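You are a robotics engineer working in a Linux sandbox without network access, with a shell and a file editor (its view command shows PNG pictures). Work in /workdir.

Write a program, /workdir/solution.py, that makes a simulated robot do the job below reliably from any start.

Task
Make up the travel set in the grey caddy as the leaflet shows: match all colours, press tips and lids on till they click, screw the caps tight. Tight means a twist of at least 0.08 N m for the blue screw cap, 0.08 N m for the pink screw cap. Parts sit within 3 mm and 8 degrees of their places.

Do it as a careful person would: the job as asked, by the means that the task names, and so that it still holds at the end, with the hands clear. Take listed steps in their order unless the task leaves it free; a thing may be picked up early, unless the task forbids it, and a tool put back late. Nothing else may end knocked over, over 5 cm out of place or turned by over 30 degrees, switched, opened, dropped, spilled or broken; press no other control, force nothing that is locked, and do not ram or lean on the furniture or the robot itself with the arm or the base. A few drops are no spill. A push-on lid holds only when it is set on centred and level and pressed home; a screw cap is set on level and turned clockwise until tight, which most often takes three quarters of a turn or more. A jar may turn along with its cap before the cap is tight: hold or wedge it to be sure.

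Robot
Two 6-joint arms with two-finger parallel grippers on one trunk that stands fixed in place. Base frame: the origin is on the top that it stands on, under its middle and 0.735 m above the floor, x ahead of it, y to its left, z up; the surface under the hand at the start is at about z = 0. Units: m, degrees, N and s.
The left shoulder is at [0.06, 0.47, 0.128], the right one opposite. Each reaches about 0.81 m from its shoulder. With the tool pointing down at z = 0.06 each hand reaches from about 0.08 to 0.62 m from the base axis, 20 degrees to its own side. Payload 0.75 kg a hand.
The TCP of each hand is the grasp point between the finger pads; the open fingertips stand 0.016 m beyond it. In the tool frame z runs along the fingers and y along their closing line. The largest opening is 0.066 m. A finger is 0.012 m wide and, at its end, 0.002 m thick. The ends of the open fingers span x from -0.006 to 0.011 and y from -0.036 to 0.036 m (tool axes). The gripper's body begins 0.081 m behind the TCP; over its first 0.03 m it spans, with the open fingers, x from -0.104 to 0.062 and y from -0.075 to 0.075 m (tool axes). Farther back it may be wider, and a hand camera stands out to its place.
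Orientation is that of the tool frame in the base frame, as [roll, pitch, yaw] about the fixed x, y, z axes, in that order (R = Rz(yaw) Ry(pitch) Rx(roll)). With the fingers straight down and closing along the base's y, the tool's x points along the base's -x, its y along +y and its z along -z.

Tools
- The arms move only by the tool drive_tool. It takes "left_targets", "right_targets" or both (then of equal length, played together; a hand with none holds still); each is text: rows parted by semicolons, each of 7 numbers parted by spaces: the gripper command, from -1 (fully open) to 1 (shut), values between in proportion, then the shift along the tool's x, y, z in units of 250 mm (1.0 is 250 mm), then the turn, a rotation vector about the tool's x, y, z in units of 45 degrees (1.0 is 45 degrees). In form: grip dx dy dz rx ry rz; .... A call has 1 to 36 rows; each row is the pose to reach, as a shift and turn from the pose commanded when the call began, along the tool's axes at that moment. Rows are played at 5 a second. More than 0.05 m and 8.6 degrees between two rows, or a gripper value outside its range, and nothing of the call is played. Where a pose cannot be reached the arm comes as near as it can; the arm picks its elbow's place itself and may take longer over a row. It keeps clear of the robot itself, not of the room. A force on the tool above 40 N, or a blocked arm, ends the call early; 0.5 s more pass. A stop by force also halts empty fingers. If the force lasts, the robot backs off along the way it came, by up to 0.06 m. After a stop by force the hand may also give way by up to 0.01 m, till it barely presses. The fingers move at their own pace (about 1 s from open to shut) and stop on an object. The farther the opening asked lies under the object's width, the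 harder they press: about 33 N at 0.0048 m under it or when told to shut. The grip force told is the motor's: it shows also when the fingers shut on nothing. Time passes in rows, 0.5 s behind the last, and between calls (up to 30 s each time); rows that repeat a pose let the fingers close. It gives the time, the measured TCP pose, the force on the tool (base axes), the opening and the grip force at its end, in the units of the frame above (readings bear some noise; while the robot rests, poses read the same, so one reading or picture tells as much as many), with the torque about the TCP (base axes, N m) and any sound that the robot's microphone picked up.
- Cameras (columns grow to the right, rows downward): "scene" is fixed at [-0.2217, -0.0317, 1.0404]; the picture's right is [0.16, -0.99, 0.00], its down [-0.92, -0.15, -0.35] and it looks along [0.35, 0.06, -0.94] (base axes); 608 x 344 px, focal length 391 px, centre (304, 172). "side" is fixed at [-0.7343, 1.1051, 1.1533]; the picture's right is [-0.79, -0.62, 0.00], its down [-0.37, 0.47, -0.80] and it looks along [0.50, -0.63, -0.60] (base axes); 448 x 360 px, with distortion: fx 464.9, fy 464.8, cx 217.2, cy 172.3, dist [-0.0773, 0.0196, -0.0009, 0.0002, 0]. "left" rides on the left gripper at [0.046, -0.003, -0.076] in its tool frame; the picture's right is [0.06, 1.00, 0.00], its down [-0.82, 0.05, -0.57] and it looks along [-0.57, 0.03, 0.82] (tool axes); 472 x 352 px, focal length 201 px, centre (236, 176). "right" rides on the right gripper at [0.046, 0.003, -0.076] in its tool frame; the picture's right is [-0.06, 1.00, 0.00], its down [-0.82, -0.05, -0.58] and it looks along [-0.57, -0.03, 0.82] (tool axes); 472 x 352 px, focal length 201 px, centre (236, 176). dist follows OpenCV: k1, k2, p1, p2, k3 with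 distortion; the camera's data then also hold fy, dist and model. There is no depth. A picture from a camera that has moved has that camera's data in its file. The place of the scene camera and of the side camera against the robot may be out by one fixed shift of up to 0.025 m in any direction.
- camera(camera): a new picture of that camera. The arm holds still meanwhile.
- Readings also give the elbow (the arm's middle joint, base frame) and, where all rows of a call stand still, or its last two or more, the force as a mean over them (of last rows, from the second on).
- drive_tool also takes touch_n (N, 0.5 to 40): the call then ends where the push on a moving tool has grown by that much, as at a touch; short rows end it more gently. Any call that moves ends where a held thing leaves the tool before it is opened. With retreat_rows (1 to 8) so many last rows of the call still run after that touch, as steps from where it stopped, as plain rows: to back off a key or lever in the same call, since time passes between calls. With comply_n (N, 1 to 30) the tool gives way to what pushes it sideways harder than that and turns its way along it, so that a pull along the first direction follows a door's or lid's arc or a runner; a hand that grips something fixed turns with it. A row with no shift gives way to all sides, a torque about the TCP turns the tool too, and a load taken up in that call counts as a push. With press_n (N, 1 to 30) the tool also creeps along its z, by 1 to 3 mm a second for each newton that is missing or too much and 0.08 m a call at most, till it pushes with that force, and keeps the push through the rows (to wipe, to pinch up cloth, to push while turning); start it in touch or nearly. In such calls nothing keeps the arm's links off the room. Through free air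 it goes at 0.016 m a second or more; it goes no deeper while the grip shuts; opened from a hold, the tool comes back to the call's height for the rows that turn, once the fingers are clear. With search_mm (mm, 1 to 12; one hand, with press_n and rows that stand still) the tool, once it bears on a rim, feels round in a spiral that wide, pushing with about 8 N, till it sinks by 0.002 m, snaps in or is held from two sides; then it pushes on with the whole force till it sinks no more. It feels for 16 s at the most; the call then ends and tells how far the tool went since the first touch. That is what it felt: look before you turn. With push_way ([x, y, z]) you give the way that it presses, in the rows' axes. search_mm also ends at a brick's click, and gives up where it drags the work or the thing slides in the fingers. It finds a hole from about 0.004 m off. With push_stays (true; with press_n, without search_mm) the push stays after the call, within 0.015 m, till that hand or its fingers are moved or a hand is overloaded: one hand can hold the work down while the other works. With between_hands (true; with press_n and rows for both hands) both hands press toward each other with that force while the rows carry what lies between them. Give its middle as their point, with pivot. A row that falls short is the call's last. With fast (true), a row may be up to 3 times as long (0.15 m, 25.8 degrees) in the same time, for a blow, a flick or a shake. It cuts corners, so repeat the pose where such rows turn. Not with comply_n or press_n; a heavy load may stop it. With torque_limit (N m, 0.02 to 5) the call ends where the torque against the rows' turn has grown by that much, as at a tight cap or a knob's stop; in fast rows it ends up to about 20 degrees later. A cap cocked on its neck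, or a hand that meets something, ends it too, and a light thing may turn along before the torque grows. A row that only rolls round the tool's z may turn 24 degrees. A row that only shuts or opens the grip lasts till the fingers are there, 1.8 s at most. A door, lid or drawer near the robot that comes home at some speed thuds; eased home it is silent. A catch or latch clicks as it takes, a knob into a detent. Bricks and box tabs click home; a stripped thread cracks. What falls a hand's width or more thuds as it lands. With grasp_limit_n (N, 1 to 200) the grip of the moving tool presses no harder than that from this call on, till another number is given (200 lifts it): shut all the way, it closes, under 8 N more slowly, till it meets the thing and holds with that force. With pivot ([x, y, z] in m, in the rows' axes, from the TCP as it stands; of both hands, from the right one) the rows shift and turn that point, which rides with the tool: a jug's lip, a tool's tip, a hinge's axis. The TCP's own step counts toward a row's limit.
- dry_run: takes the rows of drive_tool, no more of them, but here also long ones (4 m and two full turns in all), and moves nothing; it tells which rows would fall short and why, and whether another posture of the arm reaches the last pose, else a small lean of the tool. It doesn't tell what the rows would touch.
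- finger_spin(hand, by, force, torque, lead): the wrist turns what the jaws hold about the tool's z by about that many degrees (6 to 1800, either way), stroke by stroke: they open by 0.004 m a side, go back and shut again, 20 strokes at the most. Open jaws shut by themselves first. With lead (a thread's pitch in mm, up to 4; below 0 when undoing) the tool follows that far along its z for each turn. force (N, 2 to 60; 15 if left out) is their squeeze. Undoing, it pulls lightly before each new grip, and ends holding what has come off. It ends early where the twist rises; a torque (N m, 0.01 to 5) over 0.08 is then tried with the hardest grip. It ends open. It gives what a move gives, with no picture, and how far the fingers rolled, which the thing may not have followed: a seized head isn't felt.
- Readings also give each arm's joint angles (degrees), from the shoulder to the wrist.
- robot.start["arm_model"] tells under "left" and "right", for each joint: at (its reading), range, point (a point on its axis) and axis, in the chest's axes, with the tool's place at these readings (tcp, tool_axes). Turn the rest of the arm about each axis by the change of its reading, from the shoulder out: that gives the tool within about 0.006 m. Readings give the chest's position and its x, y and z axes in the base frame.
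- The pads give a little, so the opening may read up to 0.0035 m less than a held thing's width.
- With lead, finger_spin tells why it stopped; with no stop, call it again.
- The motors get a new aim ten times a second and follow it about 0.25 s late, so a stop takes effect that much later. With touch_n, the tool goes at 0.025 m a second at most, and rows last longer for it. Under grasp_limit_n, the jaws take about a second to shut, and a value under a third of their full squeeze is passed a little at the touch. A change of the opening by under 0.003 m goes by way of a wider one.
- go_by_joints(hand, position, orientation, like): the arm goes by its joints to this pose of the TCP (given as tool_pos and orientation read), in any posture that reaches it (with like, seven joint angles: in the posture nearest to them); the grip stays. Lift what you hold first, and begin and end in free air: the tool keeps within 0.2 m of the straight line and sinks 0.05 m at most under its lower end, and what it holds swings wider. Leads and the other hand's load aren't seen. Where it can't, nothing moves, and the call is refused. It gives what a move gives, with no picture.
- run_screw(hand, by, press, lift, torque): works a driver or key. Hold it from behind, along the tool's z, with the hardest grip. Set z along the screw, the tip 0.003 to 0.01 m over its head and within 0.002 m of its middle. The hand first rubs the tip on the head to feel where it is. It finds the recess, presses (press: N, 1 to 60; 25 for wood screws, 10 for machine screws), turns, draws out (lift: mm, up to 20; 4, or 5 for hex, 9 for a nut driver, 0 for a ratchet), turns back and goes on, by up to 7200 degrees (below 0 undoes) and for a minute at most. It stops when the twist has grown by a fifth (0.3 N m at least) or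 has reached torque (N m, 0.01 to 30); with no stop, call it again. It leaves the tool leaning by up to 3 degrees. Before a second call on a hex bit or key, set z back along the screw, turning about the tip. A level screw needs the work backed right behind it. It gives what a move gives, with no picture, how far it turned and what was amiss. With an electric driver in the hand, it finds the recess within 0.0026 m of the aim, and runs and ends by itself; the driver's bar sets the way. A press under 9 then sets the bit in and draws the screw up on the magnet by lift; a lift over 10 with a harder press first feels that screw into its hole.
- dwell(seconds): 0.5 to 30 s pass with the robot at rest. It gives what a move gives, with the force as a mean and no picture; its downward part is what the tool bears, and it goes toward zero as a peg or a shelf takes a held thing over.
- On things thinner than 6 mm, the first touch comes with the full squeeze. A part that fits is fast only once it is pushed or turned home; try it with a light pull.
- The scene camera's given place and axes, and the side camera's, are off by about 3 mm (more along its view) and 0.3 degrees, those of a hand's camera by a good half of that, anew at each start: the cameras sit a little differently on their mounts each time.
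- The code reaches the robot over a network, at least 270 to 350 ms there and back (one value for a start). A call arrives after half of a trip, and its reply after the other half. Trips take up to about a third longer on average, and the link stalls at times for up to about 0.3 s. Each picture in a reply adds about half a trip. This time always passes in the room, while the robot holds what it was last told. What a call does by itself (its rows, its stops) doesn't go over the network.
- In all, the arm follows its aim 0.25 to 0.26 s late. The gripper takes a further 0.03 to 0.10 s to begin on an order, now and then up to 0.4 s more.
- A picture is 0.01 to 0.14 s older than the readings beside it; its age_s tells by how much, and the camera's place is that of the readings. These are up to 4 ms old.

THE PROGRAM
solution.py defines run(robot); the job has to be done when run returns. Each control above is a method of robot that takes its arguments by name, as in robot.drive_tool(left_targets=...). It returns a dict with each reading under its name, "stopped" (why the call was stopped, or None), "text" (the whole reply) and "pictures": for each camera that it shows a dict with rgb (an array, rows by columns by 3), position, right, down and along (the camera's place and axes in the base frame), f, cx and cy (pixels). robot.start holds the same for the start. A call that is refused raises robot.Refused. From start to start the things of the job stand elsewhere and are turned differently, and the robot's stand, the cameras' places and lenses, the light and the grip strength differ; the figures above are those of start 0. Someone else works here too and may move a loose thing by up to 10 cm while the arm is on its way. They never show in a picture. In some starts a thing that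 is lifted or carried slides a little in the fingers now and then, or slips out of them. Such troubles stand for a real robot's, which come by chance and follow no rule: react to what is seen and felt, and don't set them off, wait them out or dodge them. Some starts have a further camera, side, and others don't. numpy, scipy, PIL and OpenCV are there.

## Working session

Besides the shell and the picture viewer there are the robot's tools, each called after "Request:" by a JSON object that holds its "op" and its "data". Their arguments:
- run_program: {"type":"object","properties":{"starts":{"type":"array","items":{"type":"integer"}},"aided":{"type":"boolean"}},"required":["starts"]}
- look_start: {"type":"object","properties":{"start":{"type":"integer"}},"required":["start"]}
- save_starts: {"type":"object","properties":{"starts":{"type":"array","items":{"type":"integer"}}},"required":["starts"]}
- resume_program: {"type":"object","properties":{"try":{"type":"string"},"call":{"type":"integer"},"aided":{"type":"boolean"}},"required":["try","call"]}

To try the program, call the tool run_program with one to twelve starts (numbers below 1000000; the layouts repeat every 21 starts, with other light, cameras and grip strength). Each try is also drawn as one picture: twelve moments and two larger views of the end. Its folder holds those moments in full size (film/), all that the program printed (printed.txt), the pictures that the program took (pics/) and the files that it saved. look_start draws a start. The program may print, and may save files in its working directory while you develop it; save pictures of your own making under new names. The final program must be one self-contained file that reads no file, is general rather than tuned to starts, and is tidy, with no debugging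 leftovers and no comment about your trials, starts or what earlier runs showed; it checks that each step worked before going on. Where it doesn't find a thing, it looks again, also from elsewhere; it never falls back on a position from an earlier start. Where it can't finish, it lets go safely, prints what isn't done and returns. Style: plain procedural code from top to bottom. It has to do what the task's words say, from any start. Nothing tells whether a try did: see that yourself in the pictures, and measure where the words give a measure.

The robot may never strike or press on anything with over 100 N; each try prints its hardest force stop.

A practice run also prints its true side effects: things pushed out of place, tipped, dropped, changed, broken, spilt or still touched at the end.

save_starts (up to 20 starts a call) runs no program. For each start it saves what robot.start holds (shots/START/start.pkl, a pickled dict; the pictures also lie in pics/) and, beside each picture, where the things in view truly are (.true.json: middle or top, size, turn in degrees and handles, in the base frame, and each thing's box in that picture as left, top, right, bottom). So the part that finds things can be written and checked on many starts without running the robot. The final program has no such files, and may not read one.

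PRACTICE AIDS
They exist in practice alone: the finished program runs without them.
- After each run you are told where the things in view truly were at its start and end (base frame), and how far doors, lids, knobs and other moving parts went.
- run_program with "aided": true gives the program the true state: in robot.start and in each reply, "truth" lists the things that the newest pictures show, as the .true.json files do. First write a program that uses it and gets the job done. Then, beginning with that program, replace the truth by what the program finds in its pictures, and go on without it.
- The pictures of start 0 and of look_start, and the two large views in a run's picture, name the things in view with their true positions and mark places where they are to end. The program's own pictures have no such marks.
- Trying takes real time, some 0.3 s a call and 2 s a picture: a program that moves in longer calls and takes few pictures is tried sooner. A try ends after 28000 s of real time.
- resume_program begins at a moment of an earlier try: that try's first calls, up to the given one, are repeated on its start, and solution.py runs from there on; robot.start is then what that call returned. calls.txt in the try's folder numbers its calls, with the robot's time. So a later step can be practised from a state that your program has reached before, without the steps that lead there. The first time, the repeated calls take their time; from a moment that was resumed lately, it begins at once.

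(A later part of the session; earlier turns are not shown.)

```bash
cd /workdir; sed -n 283,395p src/7_handle.py; cat src/9_run.py
```

```text
    """Finds the part again in the close views on the way to it; those from before it has moved are dropped."""
    if status[name] == 'started':
        seen = any([height_in_seat(name, view) is not None for view in views])
    else:
        found = fit_loose(name, place[name], views, (7, 5, 3, 2, 1.5))
        if len(views) > 1 and name != 'mirror':
            kept = fit(name, found['pose'], views[-1:], (0.5, 0.5, 0.5, 0.2, 0.2, 0.5), centre_of(name, found['pose']), reaches=(3, 2, 1.5))
            latest = fit_loose(name, found['pose'], views[-1:], (9, 7, 5, 3, 2, 1.5))
            if latest['count'] > 1.35 * kept['count'] + 8:
                dbg('  MOVED', kept['count'], latest['count'])
                found, views[:] = latest, views[-1:]
        dbg('  loose', name, found['share'], found['count'], offset(found['pose'], place[name]) / [MM, MM, MM, DEG, DEG, DEG], 'tilt', lean(found['pose']) / DEG)
        seen = found['share'] > 0.4
        place[name] = found['pose'] if seen else place[name]
    if not seen:
        status[name] = 'lost'
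        raise Trouble('the %s is not where it was' % name)


def shut_on(name, plan):
    """Shuts the fingers; where they catch a wider rim under the place meant, they try again a little higher."""
    hand = plan['hand']
    arm = arms[hand]
    stay(hand, 0.0)
    if arm['width'] / MM > plan['pinch'][3] + 1.5 and kind(name) in ('tip', 'case'):
        dbg('  gripped', arm['width'] / MM)
        stay(hand, plan['opening'])
        glide(hand, raised(tool_pose(hand), 0.002))
        sight_part(name, [look(hand)])
        stay(hand, 0.0)
    dbg('  gripped', arm['width'] / MM)
    if not -4 < arm['width'] / MM - plan['pinch'][3] < 1.5 or arm['width'] < 0.3 * MM:
        status[name] = 'lost'
        if arm['width'] < MM:
            session['offered'].discard(name)
        raise Trouble('the fingers have missed the %s' % name)
    hold = between_pads(name, inverse(tool_pose(hand)) @ place[name], plan)
    dbg('  hold', offset(hold, hold_of(plan['pinch'], plan['slant'], plan['spin'])) / [MM, MM, MM, DEG, DEG, DEG])
    arm.update(part=name, hold=hold, anchor=hold, grip=arm['width'], origin=place[name])


def grip(name, plan):
    """Closes in on the part, looking again at each stage, and shuts the fingers on it."""
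    hand, planned = plan['hand'], grasp_pose(name, plan)
    session['tried'].append((name, planned))
    park(other_hand(hand))
    travel(hand, overhead(hand, planned @ shift(z=-0.04), plan['opening']), plan['opening'])
    view = look(hand)
    if length(place[name][:3, 3] - place['caddy'][:3, 3]) < 0.14:
        refit_caddy(view)
    if not review_around(place[name][:3, 3], view):
        raise Trouble('things near the %s have moved' % name)
    views = list(side_looks(hand, planned @ shift(z=-0.04))) if name == 'mirror' else []
    travel(hand, joints_for(hand, grasp_pose(name, plan) @ shift(z=-0.04)))
    for back in (0.016, 0):
        views.append(look(hand))
        sight_part(name, views)
        change = offset(grasp_pose(name, plan), planned)
        if length(change[:3]) > 0.015 or length(change[3:]) > 12 * DEG:
            raise Trouble('the %s lies otherwise than it seemed' % name)
        glide(hand, grasp_pose(name, plan) @ shift(z=-back))
    trim(hand, grasp_pose(name, plan), [PAD_MIDDLE, 0, 0.012], 0.9 * MM, 3)
    if touching(hand):
        glide(hand, raised(tool_pose(hand), 0.001), free=False)
    sight_part(name, views + [look(hand)])
    if arms[hand]['push'] > 9 or length((grasp_pose(name, plan) - tool_pose(hand))[:3, 3]) > 0.006:
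        raise Trouble('the fingers do not get round the %s' % name)
    shut_on(name, plan)


def open_up(hand, opening):
    follow(hand, arms[hand]['q'][None], free=False)
    arms[hand]['part'] = None
    stay(hand, opening)


def let_go(hand, opening):
    open_up(hand, opening)
    glide(hand, raised(tool_pose(hand), 0.04))


def set_down(hand, goal):
    """Leaves the held part at the goal."""
    arm = arms[hand]
    name = arm['part']
    travel(hand, overhead(hand, raised(goal, 0.035) @ inverse(arm['hold']), arm['width']))
    view = look(hand)
    refit_held(hand, view)
    if not review_around(goal[:3, 3], view) and distance(mapped(goal, SHAPES[name]['hull']), all_but(name, 'table', *HOLDERS), 0.02).min() < 0.02:
        raise Trouble('the place for the %s is taken' % name)
    travel(hand, joints_for(hand, raised(goal, 0.035) @ inverse(arm['hold'])))
    for level in (20, 8, 4, 0.5, -1.5, -3):
        if level > 4:
            glide(hand, raised(goal, level * MM) @ inverse(arm['hold']), 0.04)
        else:
            bear(hand, raised(goal, level * MM), -UP, 2)
        dbg('  down', offset(place[name], goal) / [MM, MM, MM, DEG, DEG, DEG], arm['push'])
        if arm['push'] > np.clip(level, 2.5, 6):
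            break
    let_go(hand, min(arm['width'] + 0.012, OPEN))
    place[name] = goal
    session['offered'].discard(name)
    review(name, look(hand))


def mouth_of(name, plan):
    return shift(*plan.get('aside', ())) @ seat_of(name) @ shift(z=SEATS[name][2] * MM) @ turn(Z, plan['turn'])


def sunk(name):
    return seat_of(name)[Z, 3] + SEATS[name][2] * MM - place[name][Z, 3]




# ---------------------------------------------------------------- the job

# Tool poses of the right hand (x, y, z, yaw, pitch, roll) that show the table, and the caddy from all sides.
SURVEY = ((0.11, -0.17, 0.18, -30, 10, -20), (0.15, 0, 0.16, -30, -20, -10), (0.11, -0.11, 0.16, 75, -20, -20),
          (0.14, -0.22, 0.16, 75, 20, 30), (0.15, -0.06, 0.15, 180, -10, 0), (0.21, -0.08, 0.17, 165, -30, -30),
          (0.26, -0.26, 0.24, 165, 30, 20))
# The leaflet's steps.
STEPS = (('blue bottle', 'pink bottle'), ('blue tip', 'pink tip'), ('blue cap', 'pink cap'), ('case',),
         ('green lid', 'white lid'), ('mirror',), ('applicator',))


def begin(robot):
    session.clear()
    session.update(robot=robot, work='caddy', tried=[], moved=[], offered=set(), fast=set(), astray=False,
                   vain={name: [] for name in SEATS})
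    status.update(dict.fromkeys(SEATS, 'lost'))
    place.clear()
    place.update(FURNITURE, leaflet=shift(0.355, 0, 0) @ turn(Z, -90 * DEG) @ LEAFLET_PANEL)
    for hand in HANDS:
        picture = robot.start['pictures'].get(hand) or robot.camera(camera=hand)['pictures'][hand]
        mount = inverse(read_pose(robot.start, hand)) @ camera_pose(picture)
        arms[hand] = {'sure': False, 'bias': np.zeros(6), 'balance': np.ones(3, np.float32), 'opening': OPEN, 'part': None,
                      'mount': mount, 'given mount': mount}
    forget_errors()
    note(robot.start)


def forget_errors():
    for arm in arms.values():
        arm.update(error=np.zeros(6), flex=np.zeros(6), base=pose())


def survey_pictures(step_aside):
    views = []
    for hand in sorted(HANDS, key=lambda hand: -abs(tool_pose(hand)[Y, 3])):
        travel(hand, home(hand), OPEN)
    for hand in HANDS:
        for spot in SURVEY:
            mirrored = np.multiply(np.add(spot, (0, step_aside, 0, 0, 0, 0)), (1, -1, 1, -1, 1, -1) if hand == 'left' else 1)
            try:
                travel(hand, joints_for(hand, pointing_down(*mirrored)))
                stay(hand)
                views.append(look(hand))
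            except Trouble as trouble:
                print(trouble)
        travel(hand, home(hand))
    return views


def survey():
    """Looks over the table with both hands, learns the arms' errors from the caddy, and finds everything."""
    for step_aside in (0, 0.03, -0.03):
        forget_errors()
        views = survey_pictures(step_aside)
        for hand in HANDS:
            learn_mount(hand, views)
        balance_colours(views)
        sightings = sight_caddy(views)
        if len(sightings) < 4:
            continue
        sightings = sight_caddy(views, [calibrate(sightings)])
        place['caddy'] = calibrate(sightings)
        dbg('misses', np.array([sighting['miss'] for sighting in sightings]))
        good = [sighting['view']['hand'] for sighting in sightings if sighting['miss'] < 6]
        if min(map(good.count, HANDS)) >= 3 and len(good) >= len(sightings) - 2:
            break
    if 'caddy' not in place:
        raise Trouble('the caddy is not to be seen')
    locate_fixtures([prepare(view) for view in views])
    for name in LOOSE:
        found = locate(name, views)
        if found:
            place[name], status[name] = found['pose'], 'loose' if convincing(found) else 'lost'
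        dbg('found', name, status[name], found and (middle_of(name, found['pose']) / MM, lean(found['pose']) / DEG, found['share'], found['filled']))


def ready(name):
    """Whether the part is still to be done and not given up, and what must come before it is done."""
    before = name.replace('cap', 'tip') if kind(name) == 'cap' else SEATS[name][0]
    given_up = len(session['vain'][name]) >= 3 or session['moved'].count(name) >= 8
    return status[name] != 'done' and not given_up and status.get(before, 'done') == 'done'


def in_the_way(name):
    """The loose part that lies closest by this one or its seat, if any lies close and has not been moved yet."""
    points = np.vstack([mapped(frame, SHAPES[name]['hull']) for frame in (place[name], seat_of(name))])
    gaps = {other: distance(points, {other: place[other]}, 0.03).min() for other in LOOSE
            if other != name and status[other] == 'loose' and other not in session['moved']}
    return min((other for other in gaps if gaps[other] < 0.025), key=gaps.get, default=None)


def work_on(name, make_room):
    """Goes on with a part from however it stands, till it is done or there is trouble."""
    session['work'] = name
    try:
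        for _ in range(5):
            dbg('== ', name, status[name])
            if session['astray']:
                hunt_caddy()
            elif status[name] == 'lost':
                hunt(name)
            elif status[name] == 'loose' and make_room and in_the_way(name):
                deliver(in_the_way(name), aside=True)
            elif status[name] == 'loose':
                deliver(name)
            elif status[name] == 'started' and kind(name) == 'cap':
                screw(name)
            elif status[name] == 'started':
                push_again(name)
            dbg_truth(name)
            if status[name] == 'done':
                break
    except Trouble as trouble:
        print('%s: %s' % (name, trouble))
        dbg('TROUBLE', name, trouble)
        for hand in HANDS:
            recover(hand)


def inspect():
    """Looks at the set from up to three sides; a part that shows at home in none of the views is looked for anew."""
    views, doubtful = [], [name for name in SEATS if status[name] == 'done' and kind(name) != 'tip']
    while doubtful and len(views) < 3:
        view = look_at(place['caddy'][:3, 3] + 0.04 * UP, views)
        if not view:
            return
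        views.append(view)
        heights = {name: height_in_seat(name, view) for name in doubtful}
        doubtful = [name for name in doubtful if heights[name] is None or heights[name] > 3.5 * MM]
        dbg('doubtful', doubtful)
    status.update(dict.fromkeys(doubtful, 'lost'))


def make_up_set():
    for round_number in range(2):
        for step in STEPS:
            for attempt in range(10 - 6 * round_number):
                for name in filter(ready, step):
                    work_on(name, attempt in (2, 4, 7))
            dbg_checkpoint(step[0])
        if not round_number:
            inspect()


def run(robot):
    begin(robot)
    try:
        survey()
        dbg_checkpoint('survey')
        make_up_set()
    except Trouble as trouble:
        print(trouble)
    for hand in sorted(HANDS, key=parked):
        try:
            park(hand)
        except Trouble as trouble:
            print(trouble)
    missing = [name for name in SEATS if status[name] != 'done']
    print('Not done: ' + ', '.join(missing) if missing else 'The travel set is made up.')
```

```bash
cd /workdir; cat src/3_move.py
```

```text
# ---------------------------------------------------------------- moving

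OPEN = 0.066
# The fingers and what they hold cross the table above this height, clear of any part.
SAFE_HEIGHT = 0.105
STIFFNESS = np.array([43, 250, 230, 10, 55, 10.0])
FRICTION_BAND = np.array([0.27, 0.56, 0.35, 0.07, 0.07, 0.33]) * DEG
FLEX = np.array([0, -0.01, -0.06, -0.17, -0.17, 0]) * DEG

# Per hand: q (joints as read), aim (joints as commanded), width, error and flex (true joints less those read),
# base (the arm's shift on its stand), mount (the camera on the tool), part (what it holds) and hold (that part's pose in the tool frame).
arms = {}
session = {}


class Trouble(Exception):
    """A step cannot go on as planned."""


def true_joints(hand, q):
    return q + arms[hand]['error'] + arms[hand]['flex'] * weight_torques(hand, q)


def tool_pose(hand, q=None):
    return arms[hand]['base'] @ forward(hand, true_joints(hand, arms[hand]['q'] if q is None else q))


def joints_for(hand, tool):
    """The readings at which the tool truly has this pose."""
    q = backward(hand, inverse(arms[hand]['base']) @ tool) - arms[hand]['error']
    return q - arms[hand]['flex'] * weight_torques(hand, q)


def read_pose(reply, hand):
    return pose(Rotation.from_euler('xyz', reply[hand + '_orientation'], degrees=True).as_matrix(), reply[hand + '_tool_pos'])


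def listen(reply):
    """The tip or lid at work is fast when it is heard to snap, and has come out again when it is heard to pop."""
    heard = ''.join(line for line in reply['text'].splitlines() if line.startswith('heard'))
    name = session['work'].replace('cap', 'tip')
    if 'snap' in heard and kind(name) in SNAPPING:
        session['fast'].add(name)
    if 'pop' in heard and name in session['fast']:
        session['fast'].remove(name)
        status[name] = 'lost' if status[name] == 'done' else status[name]
    return reply


def note(reply):
    for hand in HANDS:
        arm = arms[hand]
        q = backward(hand, read_pose(reply, hand))
        coarse = np.delete(reply[hand + '_joint angles'], 2) * DEG
        arm['q'] = q if (abs(q - coarse) < 2 * DEG).all() else coarse
        arm['width'], arm['push'] = reply[hand + '_grip_width'], reply[hand + '_ft_force'][Z]
        arm['twist'] = -read_pose(reply, hand)[:3, Z] @ reply[hand + '_torque']
        arm['sure'] &= not reply['stopped']
        if arm['part']:
            place[arm['part']] = tool_pose(hand) @ arm['hold']
    return listen(reply)


def resting_aim(hand, q, way):
    """The command that brings the soft joints to rest at q when they come along the given way."""
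    sag = (np.array([0, -0.7, 0.55, 0, 0, 0]) + [0, 0.235, 0, 0, 0, 0] * weight_torques(hand, q)) * DEG
    return q - sag + arms[hand]['bias'] + FRICTION_BAND * np.clip(way / (0.03 * DEG), -1, 1)


def renew_aim(hand):
    """Rows count from the commanded pose; where that is not surely known, it is set anew."""
    arm = arms[hand]
    arm['bias'] = np.zeros(6)
    arm['aim'] = resting_aim(hand, arm['q'], 0)
    tool = forward(hand, arm['aim'])
    try:
        note(session['robot'].go_by_joints(hand=hand, position=tool[:3, 3].tolist(), like=np.insert(arm['q'] / DEG, 2, 0).tolist(),
                                           orientation=Rotation.from_matrix(tool[:3, :3]).as_euler('xyz', degrees=True).tolist()))
        arm['sure'] = True
    except session['robot'].Refused:
        pass


def as_rows(hand, start, aims, openings):
    steps = inverse(forward(hand, start)) @ forward(hand, aims)
    grips = np.clip(1 - 2 * np.broadcast_to(openings, len(aims)) / OPEN, -1, 1)
    rows = np.c_[grips, steps[:, :3, 3] / 0.25, Rotation.from_matrix(steps[:, :3, :3]).as_rotvec(degrees=True) / 45]
    return ';'.join(' '.join('%.6f' % value for value in row) for row in rows)


def holding(hand):
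    return arms[hand]['width'] > 0.4 * arms[hand]['grip']


def play(hand, aims, opening=None, fast=False):
    """Drives the hand through these commands, one a row where the steps allow it."""
    arm = arms[hand]
    if opening is not None:
        arm['opening'] = opening
    if not within_range(np.array(aims), -2 * DEG).all() or abs(np.diff([arm['aim'], *aims], axis=0)).max() > 60 * DEG:
        raise Trouble('the %s arm cannot reach there' % hand)
    stride, swing = (0.13, 24 * DEG) if fast else (0.04, 8.2 * DEG)
    rows = []
    for last, aim in zip([arm['aim'], *aims], aims):
        step = offset(forward(hand, aim), forward(hand, last))
        rows += list(np.linspace(last, aim, 2 + int(max(length(step[:3]) / stride, length(step[3:]) / swing)))[1:])
    for first in range(0, len(rows), 36):
        batch = np.array(rows[first:first + 36])
        try:
            reply = note(session['robot'].drive_tool(**{hand + '_targets': as_rows(hand, arm['aim'], batch, arm['opening'])}, fast=fast))
        except session['robot'].Refused as refusal:
            raise Trouble('the %s arm refused a move: %s' % (hand, refusal))
        arm['aim'] = batch[-1]
        if reply['stopped'] or 'out of reach' in reply['text']:
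            arm.update(aim=resting_aim(hand, arm['q'], 0), sure=False)
            raise Trouble('the %s arm was stopped: %s' % (hand, reply['stopped'] or 'out of reach'))
        if arm['part'] and not holding(hand):
            raise Trouble('the %s has slipped out' % arm['part'])


def stay(hand, opening=None):
    play(hand, [arms[hand]['aim']], opening)


def rows_along(hand, corners, stride, swing):
    """Commands along straight joint moves, with the tool's steps under stride and swing, easing into each corner."""
    aims = []
    for a, b in zip(corners, corners[1:]):
        share = np.linspace(0, 1, 41)
        tools = forward(hand, a + (b - a) * share[:, None])
        turns = Rotation.from_matrix(np.swapaxes(tools[:-1, :3, :3], 1, 2) @ tools[1:, :3, :3]).magnitude()
        effort = np.maximum(length(np.diff(tools[:, :3, 3], axis=0)) / stride, turns / swing)
        effort = np.r_[0, np.cumsum(np.maximum(effort, abs(b - a).max() / 40 / (1.5 * swing)) + 1e-9)]
        count = int(np.ceil(effort[-1] + 0.2))
        marks = np.r_[np.arange(1, count + 1) / count * max(effort[-1] - 0.2, 0.8 * effort[-1]), effort[-1]]
        aims += list(a + (b - a) * np.interp(marks, effort, share)[:, None])
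    return aims


def body_balls(hand, q, opening):
    """Centres and radii of balls that fill the arm at these joint angles; the fingers' come first."""
    upper, fore, _, _, tool = links(hand, q)
    finger = FINGER_BALLS + [0, opening / 2, 0, 0]
    groups = ((tool, np.vstack([finger, finger * [1, -1, 1, 1], HAND_BALLS])), (fore, FORE_BALLS), (upper, UPPER_BALLS))
    return (np.concatenate([mapped(frame, balls[:, :3]) for frame, balls in groups], -2),
            np.concatenate([balls[:, 3] for _, balls in groups]))


def other_hand(hand):
    return HANDS[1 - HANDS.index(hand)]


def clearance(hand, q, opening, things, load=None, limit=0.03):
    """Least gap, up to the limit, that the arm and its load (name, pose in the tool) leave to the things at each row of q."""
    q = np.atleast_2d(q)
    centres, radii = body_balls(hand, true_joints(hand, q), opening)
    centres, small = centres + arms[hand]['base'][:3, 3], radii < 0.02
    others = {name: frame for name, frame in things.items() if name != hand + ' base'}
    gaps = [distance(centres[:, group], others, limit + radii[group].max()) - radii[group] for group in (small, ~small)]
    if load:
        gaps.append(distance(mapped(tool_pose(hand, q) @ load[1], SHAPES[load[0]]['hull']), others, limit))
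    return np.minimum(np.hstack(gaps).min(1), limit)


def self_clearance(hand, q, opening, other_q, limit=0.03):
    """The same for the arm's own base and upper arm and for the other arm, which the robot shuns by its own readings."""
    centres, radii = body_balls(hand, np.atleast_2d(q), opening)
    far_centres, far_radii = body_balls(other_hand(hand), other_q, OPEN)
    own, on_hand = hand + ' base', 2 * len(FINGER_BALLS) + len(HAND_BALLS)
    big, far_big, bulk = radii > 0.007, far_radii > 0.007, slice(on_hand - len(HAND_BALLS), on_hand - 2)
    gaps = [distance(centres[:, :on_hand], {own: place[own]}, limit + 0.045) - radii[:on_hand] + 0.003,
            (length(centres[:, big, None] - far_centres[far_big]) - far_radii[far_big]).min(-1) - radii[big] - 0.02,
            (length(centres[:, bulk, None] - centres[:, None, -len(UPPER_BALLS):]) - UPPER_BALLS[:, 3]).min(-1) - radii[bulk]]
    return np.minimum(np.hstack(gaps).min(1), limit)


def load_of(hand):
    return (arms[hand]['part'], arms[hand]['hold']) if arms[hand]['part'] else None


def plan_path(hand, start, goal, opening):
    """Corners of a free way in joint space, or None."""
    load, things, other_q = load_of(hand), all_but(arms[hand]['part']), arms[other_hand(hand)]['q']
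    ends = np.array([start, goal])
    end_points = tool_pose(hand, ends)[:, :3, 3]

    def gaps(q):
        return np.array([clearance(hand, q, opening, things, load), self_clearance(hand, q, opening, other_q),
                         clearance(hand, q, opening, {'table': shift(z=SAFE_HEIGHT - 0.03)}, load)])

    end_gaps = gaps(ends)
    if end_gaps[:2, 1].min() < 0:
        return None

    def free(a, b, margin):
        if not within_range(b):
            return False
        count = int(np.ceil((abs(b - a) * [0.5, 0.55, 0.45, 0.25, 0.25, 0.12]).sum() / 0.015)) + 1
        q = np.linspace(a, b, count + 1)
        away = length(tool_pose(hand, q)[:, None, :3, 3] - end_points)
        return (gaps(q) >= np.minimum(margin, (end_gaps[:, None] - 0.003 + 0.12 * away).min(-1))).all()

    def lifted(q, rise, back=0.0):
        tool = tool_pose(hand, q)
        inward = unit(SHOULDER[hand] - tool[:3, 3]) * [1, 1, 0]
        return joints_for(hand, shift(*(inward * back + [0, 0, rise])) @ tool)

    if free(start, goal, 0.025):
        return [start, goal]
    middle = (start + goal) / 2
    routes = [[lifted(middle, rise, back)] for rise, back in ((0.01, 0.06), (0.05, 0), (0.02, 0.12), (0.1, 0.03), (0.08, 0.1))]
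    for height, back in ((0.13, 0), (0.17, 0.02), (0.22, 0.05)):
        first, last = ([lifted(q, height - point[Z], back)] * (point[Z] < height).item() for q, point in zip(ends, end_points))
        routes += [first + last, first + [lifted(middle, height - tool_pose(hand, middle)[Z, 3], 0.1)] + last]
    for margin in (0.02, 0.01):
        for vias in routes:
            corners = [start] + vias + [goal]
            if vias and all(free(a, b, margin) for a, b in zip(corners, corners[1:])):
                return corners
    # No simple way is free: ways are grown from both ends toward random poses till two of them meet.
    rng, grown = np.random.default_rng(0), [[[start]], [[goal]]]
    for count in range(240):
        via = (start, goal, start + (goal - start) * rng.uniform(0, 1, 6))[min(count % 6, 2)]
        via = via + rng.normal(0, count * DEG / 10, 6) * [1, 1, 1, 0, 1, 1]
        via = lifted(via, rng.uniform(0.13, 0.17 + count / 2000) - tool_pose(hand, via)[Z, 3], rng.uniform(-0.08, 0.12))
        reached = [next((way + [via] for way in sorted(ways, key=lambda way: length(way[-1] - via) + 0.3 * len(way))[:3]
                         if free(way[-1], via, 0.01)), None) for ways in grown]
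        if all(reached):
            return reached[0] + reached[1][-2::-1]
        for ways, way in zip(grown, reached):
            ways += [way] * bool(way)
    return None


def travel(hand, goal, opening=None):
    """Goes to these joint readings by a free way."""
    arm = arms[hand]
    if not arm['sure']:
        renew_aim(hand)
    width = arm['width'] if opening is None else max(opening, arm['width'])
    corners = plan_path(hand, arm['q'], goal, width) if within_range(goal) else None
    if corners is None:
        raise Trouble('there is no free way for the %s arm' % hand)
    arm['bias'] = np.zeros(6)
    aims = [arm['aim']] + [resting_aim(hand, b, b - a) for a, b in zip(corners, corners[1:])]
    play(hand, rows_along(hand, aims, *((0.045, 15 * DEG) if arm['part'] else (0.075, 19 * DEG))) + aims[-1:], opening, fast=True)
    arm['sure'] &= bool((abs(arm['q'] - goal) < 2.5 * DEG).all())


def follow(hand, q, opening=None, free=True):
    """Takes the joints through these readings; in free air it learns from where they come to rest."""
    arm = arms[hand]
    start = arm['q']
    ways = np.diff(np.vstack([start, q]), axis=0) * len(q)
    aims = list(resting_aim(hand, q, ways))
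    arm['target'] = q[-1]
    play(hand, aims + aims[-1:], opening)
    if free:
        moved = (abs(ways[-1]) > 0.03 * DEG) & (abs(q[-1] - arm['q']) < 1.5 * DEG)
        arm['bias'] = arm['bias'] + 0.55 * moved * (q[-1] - arm['q'])


def glide(hand, goal, speed=0.06, opening=None, free=True):
    """Moves the tool straight to the goal."""
    start = tool_pose(hand)
    step = offset(goal, start)
    count = int(np.ceil(max(length(step[:3]) / (0.2 * speed), length(step[3:]) / (5 * DEG), 1)))
    q = joints_for(hand, nudged(start, step * np.linspace(0, 1, count + 1)[:, None]))
    follow(hand, arms[hand]['q'] + q[1:] - q[0], opening, free)


def touching(hand):
    return arms[hand]['push'] > 4.5


def trim(hand, goal, point, tolerance, tries=4):
    """Brings a point that rides with the tool (in the tool frame) close to its place at the goal."""
    for _ in range(tries):
        tool = tool_pose(hand)
        miss = mapped(goal, point) - mapped(tool, point)
        dbg('    trim', miss / MM, offset(goal, tool)[3:] / DEG)
        if length(miss * [1, 1, 0.7]) < tolerance and length(offset(goal, tool)[3:]) < 1.3 * DEG or touching(hand):
            break
        glide(hand, goal, 0.04)


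def give(hand, frame, force):
    """How far the soft joints let the frame, which rides with the tool, yield to a force."""
    slopes = jacobian(hand, arms[hand]['q'], frame[:3, 3])
    return slopes @ (slopes[:3].T @ force / STIFFNESS)


def bear(hand, frame, force, rows):
    """Takes the held part toward this pose, and so far beyond that it pushes there with the force."""
    arm = arms[hand]
    q = joints_for(hand, frame @ inverse(arm['hold']))
    q = q + jacobian(hand, arm['q'], frame[:3, 3])[:3].T @ force / STIFFNESS
    aims = resting_aim(hand, np.linspace(arm['target'], q, rows + 1)[[*range(1, rows + 1), rows]], 3 * (q - arm['target']) / rows)
    arm['target'] = q
    play(hand, aims)


def home(hand):
    return joints_for(hand, pointing_down(0.27, 0.40 * SIDE[hand], 0.2, -20 * SIDE[hand]))


def parked(hand):
    return length(tool_pose(hand)[:3, 3] - tool_pose(hand, home(hand))[:3, 3]) < 0.05


def park(hand):
    if not parked(hand):
        travel(hand, home(hand))
```

```bash
cd /workdir; cat src/2_shapes.py; grep -n "^def \|^[A-Z_, ]* = " src/1_geom.py src/4_see.py src/5_find.py | cut -c1-170
```

```text
# ---------------------------------------------------------------- shapes

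# How an edge shows: the mix of red, green and blue that is higher on its inner side (none: any step in brightness).
EDGE_MIX = {'blue': (-1, 0, 1), 'pink': (0.8, -1.2, 0.4), 'green': (-0.7, 1.2, -0.5), 'yellow': (0.5, 0.6, -1.1),
            'wood': (1, 0, -1), 'white': (0.3, 0.3, 0.4), 'dark': (-0.35, -0.35, -0.35), 'glass': (-0.35, -0.35, -0.35),
            'any': (0, 0, 0)}


def piece(profile, colour=None, core=(0, 0), at=(0, 0), marks=None, solid=True):
    """A body swept round a rounded rectangle, whose straight sides have the half lengths core.

    The profile lists (corner radius, height[, share of the core]), outward along the bottom, up, and inward over
    the top. Its outline shows in colour; marks tells how the rims at some points of the profile show.
    """
    profile = np.array([(*point, 1)[:3] for point in profile], float)
    marks = marks or {}
    blocks = [(*at, *np.multiply(core, max(a[2], b[2]) if a[2] == b[2] else (a[2] + b[2]) / 2), a[0], b[0], a[1], b[1])
              for a, b in zip(profile, profile[1:]) if solid and b[1] > a[1]]
    if not colour and not marks:
        return {'blocks': np.reshape(blocks, (-1, 8)) * MM}
    spacing = max(3.0, max(core) / 9)
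    rings, ring_marks = [], []
    for k, (a, b) in enumerate(zip(profile, profile[1:])):
        span = np.hypot(b[0] - a[0] + (b[2] - a[2]) * max(core), b[1] - a[1])
        cuts = int(np.ceil(span / spacing)) if colour else 1
        rings += [a + (b - a) * i / cuts for i in range(cuts)]
        ring_marks += [marks.get(k, '')] + [''] * (cuts - 1)
    rings = np.array(rings + [profile[-1]])
    arc = 4 if max(core) else 8 if profile[:, 0].max() > 4.5 else 4
    anchors, rays = [], []
    for quarter, signs in enumerate(((1, 1), (-1, 1), (-1, -1), (1, -1))):
        corner, following = np.multiply(core, signs), np.multiply(core, (-signs[1], signs[0]))
        cuts = int(np.ceil(length(following - corner) / spacing))
        anchors += [corner] * arc + [corner + (following - corner) * i / cuts for i in range(cuts)]
        rays += [(quarter + i / arc) * np.pi / 2 for i in range(arc)] + [(quarter + 1) * np.pi / 2] * cuts
    rays = np.stack([np.cos(rays), np.sin(rays), np.zeros(len(rays))], -1)
    grid = np.c_[anchors, np.zeros(len(rays))] * rings[:, 2, None, None] + rays * rings[:, 0, None, None] * (1 + 0.2 / arc ** 2)
    grid = (grid + np.c_[np.tile(at, (len(rings), 1)), rings[:, 1]][:, None]) * MM
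    ahead = np.roll(grid, -1, 1)
    areas = np.cross(ahead[1:] - grid[:-1], grid[1:] - ahead[:-1]) / 2
    normals = unit(areas)
    count, outlined = len(rays), bool(colour)
    rim_mix = np.repeat(np.array([EDGE_MIX[mark or colour or 'any'] for mark in ring_marks[1:]], float)[:, None], count, 1)
    rim_convex = (normals[:-1] * unit(grid[2:] - grid[1:-1])).sum(-1) < -0.02
    rim_rule = np.where(np.array(ring_marks[1:])[:, None] != '', 2, rim_convex * outlined)
    before = np.roll(normals, 1, 1)
    side_rule = ((before * unit((ahead - grid)[1:] + (ahead - grid)[:-1])).sum(-1) < -0.02) * outlined
    rims = [(grid + ahead)[1:-1] / 2, (ahead - grid)[1:-1], normals[:-1], normals[1:],
            np.broadcast_to(rays, rim_mix.shape), rim_mix, rim_rule[..., None]]
    sides = [(grid[1:] + grid[:-1]) / 2, grid[1:] - grid[:-1], normals, before, normals,
             np.broadcast_to(EDGE_MIX[colour or 'any'], normals.shape), side_rule[..., None]]
    edges = np.vstack([np.concatenate(columns, -1).reshape(-1, 19) for columns in (rims, sides)])
    edges = edges[(edges[:, 18] > 0) & (length(edges[:, 3:6]) > 1e-5)]
    skin = np.concatenate([(grid[1:] + grid[:-1] + ahead[1:] + ahead[:-1]) / 4, areas], -1).reshape(-1, 6)
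    return {'blocks': np.reshape(blocks, (-1, 8)) * MM, 'edges': edges, 'colour': colour, 'points': grid.reshape(-1, 3),
            'skin': skin[length(skin[:, 3:]) > 1e-9]}


def slab(width, depth, bottom, top, radius=0.5, at=(0, 0), **looks):
    return piece([(0, bottom, 0), (radius, bottom), (radius, top), (0, top, 0)],
                 core=(width / 2 - radius, depth / 2 - radius), at=at, **looks)


def post(radius, bottom, top, at=(0, 0), **looks):
    return slab(2 * radius, 2 * radius, bottom, top, radius, at, **looks)


def patch(width, depth, radius, height, at, mark):
    """A painted patch, or the mouth of a pocket, on a level face."""
    return piece([(radius + 0.4, height), (radius, height), (radius - 0.4, height)],
                 core=(width / 2 - radius, depth / 2 - radius), at=at, marks={1: mark}, solid=False)


def shape(*pieces):
    """Blocks (what is solid), edges (what a fit follows), skin (what shows in its colour) and hull (outermost points) of a thing."""
    blocks = np.vstack([p['blocks'] for p in pieces])
    reach = blocks[:, 2:4] + blocks[:, 4:6].max(1, keepdims=True)
    low = np.r_[(blocks[:, :2] - reach).min(0), blocks[:, 6].min()]
    high = np.r_[(blocks[:, :2] + reach).max(0), blocks[:, 7].max()]
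    result = {'blocks': blocks, 'centre': (low + high) / 2, 'half': (high - low) / 2,
              'edges': np.vstack([p.get('edges', np.zeros((0, 19))) for p in pieces])}
    for coloured in (p for p in pieces if p.get('colour')):
        total = np.cumsum(length(coloured['skin'][:, 3:]))
        picks = coloured['skin'][np.searchsorted(total, np.sort(np.arange(1, 241) * 0.6180339 % 1) * total[-1])]
        points = np.vstack([p['points'] for p in pieces if 'points' in p])
        extremes = (points @ np.random.default_rng(0).normal(0, 1, (3, 200))).argmax(0)
        result.update(colour=coloured['colour'], skin=np.c_[picks[:, :3], unit(picks[:, 3:]) * total[-1] / len(picks)],
                      hull=np.vstack([points[np.unique(extremes)], picks[::5, :3]]))
    return result


CADDY_TOP, BOARD_TOP = 28, 8
POCKETS = {'blue bottle': (-56, 24), 'pink bottle': (-2, 24), 'case': (-29, -26), 'mirror': (52, 26),
           'applicator': (52, -24)}
DOTS = {'blue': (-56, 45, 4), 'pink': (-2, 45, 4), 'white': (-71, -26, 3.5), 'green': (13, -26, 3.5)}
WELLS = {'green lid': (18, 0), 'white lid': (-18, 0)}
RING = [(11.9, 8), (11.8, 8), (11.8, 17), (10, 17), (10, 8), (9.9, 8)]

SHAPES = {
    'table': shape(slab(3000, 3000, -100, 0)),
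    'wall': shape(slab(3000, 200, 0, 1500)),
    'mast foot': shape(post(52, 0, 36), post(43, 36, 75), post(30, 75, 112)),
    'mast': shape(post(26, 0, 490), post(95, 520, 690, (75, 0))),
    'left base': shape(slab(228, 216, 0, 84, 97, (-3, 0)), post(53, 84, 165), slab(220, 190, 0, 84, 70, (-90, 0))),
    'leaflet': shape(slab(422, 299, -160, 0, at=(0, 151.5), marks={2: 'any'}),
                     slab(112, 69, -0.1, 0, 5, at=(102, 49.5), colour='dark')),
    'caddy': shape(slab(170, 104, 0, CADDY_TOP, 8, marks={2: 'any'}),
                   patch(26.7, 26.7, 2, CADDY_TOP, POCKETS['blue bottle'], 'dark'),
                   patch(26.7, 26.7, 2, CADDY_TOP, POCKETS['pink bottle'], 'dark'),
                   patch(71, 33, 2, CADDY_TOP, POCKETS['case'], 'dark'),
                   patch(48.8, 4.7, 1, CADDY_TOP, POCKETS['mirror'], 'dark'),
                   patch(13, 13, 6.5, CADDY_TOP, POCKETS['applicator'], 'dark'),
                   *[patch(2 * r, 2 * r, r, CADDY_TOP, (x, y), colour) for colour, (x, y, r) in DOTS.items()]),
    'left board': shape(slab(190, 200, 0, BOARD_TOP, colour='wood'), post(9, 8, 20, (0, 65)),
                        post(9, 8, 14, (0, 0)), post(9, 8, 14, (0, -65))),
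    'right board': shape(slab(170, 200, 0, BOARD_TOP, colour='wood'), slab(52, 16, 8, 22, at=(0, 66)),
                         slab(10, 25, 8, 13, at=(8, -64)), slab(10, 25, 8, 13, at=(-36, -64))),
    'case': shape(slab(70, 32, 0, 8, 6, marks={2: 'white'}), piece(RING, 'green', at=WELLS['green lid'], marks={1: 'green', 4: 'pink'}),
                  piece(RING, at=WELLS['white lid'], marks={2: 'white', 3: 'dark'})),
    'green lid': shape(post(14.5, 0, 11.5, colour='green')),
    'white lid': shape(post(14.5, 0, 11.5, colour='white', marks={1: 'white', 2: 'white'})),
    'mirror': shape(slab(48, 4, 0, 58, colour='glass')),
    'applicator': shape(piece([(0, 0), (5.95, 0), (5.95, 43.2), (2.8, 50), (2.8, 55), (5.6, 60), (0, 60)], 'yellow')),
}
SHAPES['right base'] = SHAPES['left base']
for _colour in ('blue', 'pink'):
    SHAPES[_colour + ' bottle'] = shape(
        piece([(0, 0, 0), (3.9, 0), (4.9, 1), (4.9, 46.3), (7.8, 54, 0), (7.8, 66, 0), (4.6, 66, 0), (4.6, 62, 0)], _colour,
              core=(8, 8), marks={6: 'dark'}))
    SHAPES[_colour + ' tip'] = shape(
        piece([(0, 0), (3.6, 0), (4.3, 1), (4.3, 7), (7.4, 7), (7.4, 9.5), (5.2, 9.5), (4.6, 17.5), (1.6, 24), (0, 24)], _colour))
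    SHAPES[_colour + ' cap'] = shape(piece([(8.1, 3), (8.1, 0), (11.4, 0), (11.4, 30.7), (0, 30.7)], _colour, marks={1: 'dark'}))

FURNITURE = {
    'table': pose(), 'wall': shift(0, -0.695, 0), 'mast foot': pose(), 'mast': shift(0, 0, 0.105) @ turn(Y, -19 * DEG),
    'left base': shift(*SHOULDER['left'][:2], 0), 'right base': shift(*SHOULDER['right'][:2], 0),
}
LEAFLET_PANEL = shift(0, -0.0965, 0) @ turn(X, 62 * DEG)

# Where things stand now.
place = {}


def depth_outside(name, frame, points):
    """Signed distance of the points from a thing's blocks."""
    blocks = SHAPES[name]['blocks']
    local = mapped(inverse(frame), points)[..., None, :]
    dx, dy = (abs(local[..., k] - blocks[:, k]) - blocks[:, 2 + k] for k in (X, Y))
    up = np.clip((local[..., Z] - blocks[:, 6]) / (blocks[:, 7] - blocks[:, 6]), 0, 1)
    side = np.hypot(np.maximum(dx, 0), np.maximum(dy, 0)) + np.minimum(np.maximum(dx, dy), 0)
    side -= blocks[:, 4] + (blocks[:, 5] - blocks[:, 4]) * up
    dz = np.maximum(blocks[:, 6] - local[..., Z], local[..., Z] - blocks[:, 7])
    return (np.hypot(np.maximum(side, 0), np.maximum(dz, 0)) + np.minimum(np.maximum(side, dz), 0)).min(-1)


def distance(points, things, limit):
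    """Distance of the points from the nearest of the things, up to the limit."""
    flat = points.reshape(-1, 3)
    result = np.full(len(flat), limit)
    low, high = flat.min(0, initial=9), flat.max(0, initial=-9)
    for name, frame in things.items():
        middle = mapped(frame, SHAPES[name]['centre'])
        half = abs(frame[:3, :3]) @ SHAPES[name]['half'] + limit
        if (middle - half > high).any() or (middle + half < low).any():
            continue
        near = np.flatnonzero(abs(flat[:, Z] - middle[Z]) < half[Z])
        near = near[(abs(flat[near, Y] - middle[Y]) < half[Y]) & (abs(flat[near, X] - middle[X]) < half[X])]
        result[near] = np.minimum(result[near], depth_outside(name, frame, flat[near]))
    return result.reshape(points.shape[:-1])


def all_but(*names):
    return {name: frame for name, frame in place.items() if name not in names}


def finger_balls():
    """Balls (x, y beyond the pad, z, radius) that fill one finger."""
    balls = [(x, 20, -70, 14) for x in (-9, 9)]
    for back in (1, 4, 8, 13, 20, 28, 38, 50, 61):
        inner, outer = 0.09 * back, np.interp(back, (0, 10, 31, 50, 66), (2, 6.5, 15, 19, 21))
        radius = (outer - inner) / 2
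        balls += [(x, inner + radius, 16 - back, radius)
                  for x in np.linspace(-2.5 - 0.36 * back + radius, 7.5 + 0.38 * back - radius, 4)]
    return np.array(balls) * MM


FINGER_BALLS = finger_balls()
HAND_BALLS = np.array([(x, y, -92, 16) for x in (-9, 9) for y in (-63, -42, -21, 0, 21, 42, 63)]
                      + [(x, y, z, 23) for x, z in ((-86, -116), (-66, -126)) for y in (-9, 9)]
                      + [(48, 0, -78, 16), (-42, 0, -130, 18), (-6, 0, -120, 36), (0, 0, -160, 40), (0, 0, -200, 42)]) * MM
UPPER_BALLS = np.array([(0, 0, z, 32) for z in (80, 130, 180, 230)] + [(x, y, 298, 42) for x in (10, 60) for y in (-24, 24)]) * MM
FORE_BALLS = np.array([(0, 0, z, 42) for z in (50, 100, 150, 200, 250)]) * MM
src/1_geom.py:13:MM = 0.001
src/1_geom.py:14:DEG = np.pi / 180
src/1_geom.py:15:X, Y, Z = 0, 1, 2
src/1_geom.py:16:UP = np.array([0, 0, 1.0])
src/1_geom.py:21:def pose(rotation=np.eye(3), position=(0, 0, 0)):
src/1_geom.py:30:def shift(x=0, y=0, z=0):
src/1_geom.py:34:def turn(axis, angle):
src/1_geom.py:43:def inverse(frame):
src/1_geom.py:48:def rotated(frame, vectors):
src/1_geom.py:52:def mapped(frame, points):
src/1_geom.py:57:def nudged(frame, step):
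src/1_geom.py:64:def offset(frame, base):
src/1_geom.py:70:def length(vectors):
src/1_geom.py:74:def unit(vectors):
src/1_geom.py:78:def lean(frame):
src/1_geom.py:82:def heading(frame):
src/1_geom.py:86:def raised(frame, height):
src/1_geom.py:90:def upright(frame):
src/1_geom.py:94:def pointing_down(x, y, z, yaw, pitch=0, roll=0):
src/1_geom.py:100:HANDS = ('left', 'right')
src/1_geom.py:101:SIDE = {'left': 1.0, 'right': -1.0}
src/1_geom.py:102:SHOULDER = {hand: np.array([0.06, 0.47 * SIDE[hand], 0.128]) for hand in HANDS}
src/1_geom.py:103:ELBOW, FOREARM, HAND_LENGTH = (0.05955, 0.3), 0.3, 0.1998
src/1_geom.py:104:JOINT_RANGE = np.array([[-100, -95, 14, -120, 10, -171], [170, 66, 172, 120, 123, 171]]) * DEG
src/1_geom.py:105:TOOL_SKEW = -0.0008
src/1_geom.py:108:def links(hand, q):
src/1_geom.py:119:def forward(hand, q):
src/1_geom.py:123:def backward(hand, tool):
src/1_geom.py:138:def within_range(q, spare=0.0):
src/1_geom.py:142:def joint_axes(hand, q):
src/1_geom.py:151:def jacobian(hand, q, point):
src/1_geom.py:156:def weight_torques(hand, q):
src/4_see.py:6:FINGER_OUTLINE = np.array([(-1.2, 0, 15.5), (7.2, 0, 15.5), (7.2, 2, 15.5), (25.5, 19, -36), (32, 90, -49), (-13, 90, -62),
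src/4_see.py:9:TINTS = {'blue': (213, 22, 0.3, 1.2), 'pink': (329, 38, 0.17, 1.2), 'green': (143, 34, 0.2, 1.2),
src/4_see.py:11:RAY_STEPS = np.r_[1:10, np.geomspace(10.5, 260, 24)] * MM
src/4_see.py:14:def camera_pose(picture):
src/4_see.py:19:def camera_of(view):
src/4_see.py:23:def pixels(view, local):
src/4_see.py:27:def sample(image, at, outside=0, method=cv2.INTER_LINEAR):
src/4_see.py:35:def prepare(view):
src/4_see.py:51:def joints_in_picture(view):
src/4_see.py:59:def look(hand):
src/4_see.py:70:def learn_mount(hand, views):
src/4_see.py:82:def tone(view, colour):
src/4_see.py:108:def behind_fingers(view, points, at):
src/4_see.py:114:def hidden(view, points, things):
src/4_see.py:121:def edges_in_view(name, frame, view, things):
src/4_see.py:143:def find_edges(view, at, normals, mixes, reach):
src/4_see.py:159:def ring_tones(view, face, radii, things):
src/4_see.py:172:def edge_on(name, frame, view):
src/4_see.py:177:def fit(name, expected, views, spread, pivot=None, start=None, reaches=(5, 3, 2, 1.5), things=None, riders=()):
src/5_find.py:5:def blobs(view, colour, least=4):
src/5_find.py:13:def on_level(view, at, height):
src/5_find.py:20:def on_table(points):
src/5_find.py:24:def caddy_in(view, guesses=(), least=0.6):
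src/5_find.py:48:def calibrate(sightings):
src/5_find.py:79:def balance_colours(views):
src/5_find.py:87:def sight_caddy(views, guesses=()):
src/5_find.py:99:RESTS = {'bottle': ((0, 90), (50,)), 'cap': ((0, 90, 180), ()), 'tip': ((0, 104, 65), ()), 'lid': ((0, 90, 180), (20,)),
src/5_find.py:102:HOLDERS = {'left board': ('applicator', (0, 65, 8)), 'right board': ('mirror', (0, 66, 8))}
src/5_find.py:103:HELD_UPRIGHT = ('applicator', 'mirror')
src/5_find.py:105:SYMMETRY = {'bottle': 90, 'case': 360, 'mirror': 360}
src/5_find.py:107:HOLLOW = {'cap': (2.5, 4.5, 6.5, 9.7), 'lid': (2, 5, 8, 10, 11.3, 12.5)}
src/5_find.py:108:LOOSE = ('blue bottle', 'pink bottle', 'blue cap', 'pink cap', 'blue tip', 'pink tip', 'green lid', 'case', 'white lid')
src/5_find.py:111:def kind(name):
src/5_find.py:115:def middle_of(name, frame):
src/5_find.py:119:def ground(points):
src/5_find.py:129:def dropped(name, frames):
src/5_find.py:137:def silhouette(view, name):
src/5_find.py:146:def evidence(view, name):
src/5_find.py:171:def coverage(name, frames, views, maps, stride=1):
src/5_find.py:185:def views_on(point, views, things):
src/5_find.py:196:def rest_poses(name):
src/5_find.py:209:def patches(image, level):
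src/5_find.py:215:def seeds_of(name, views, maps):
src/5_find.py:232:def improved(name, frame, views, maps):
src/5_find.py:246:def candidates(name, views, count=5):
src/5_find.py:271:def centre_of(name, frame):
src/5_find.py:275:def may_lean(name, frame, flat=False):
src/5_find.py:283:def settled(name, frame, leaning):
src/5_find.py:301:def turned_over(name, frame):
src/5_find.py:306:def wrong_way_round(name, frame, views, uneven=0.22):
src/5_find.py:316:def fit_loose(name, expected, views, reaches):
src/5_find.py:341:def lookalikes(name, frame, views):
src/5_find.py:352:def locate(name, views):
src/5_find.py:365:def locate_fixtures(views):
```

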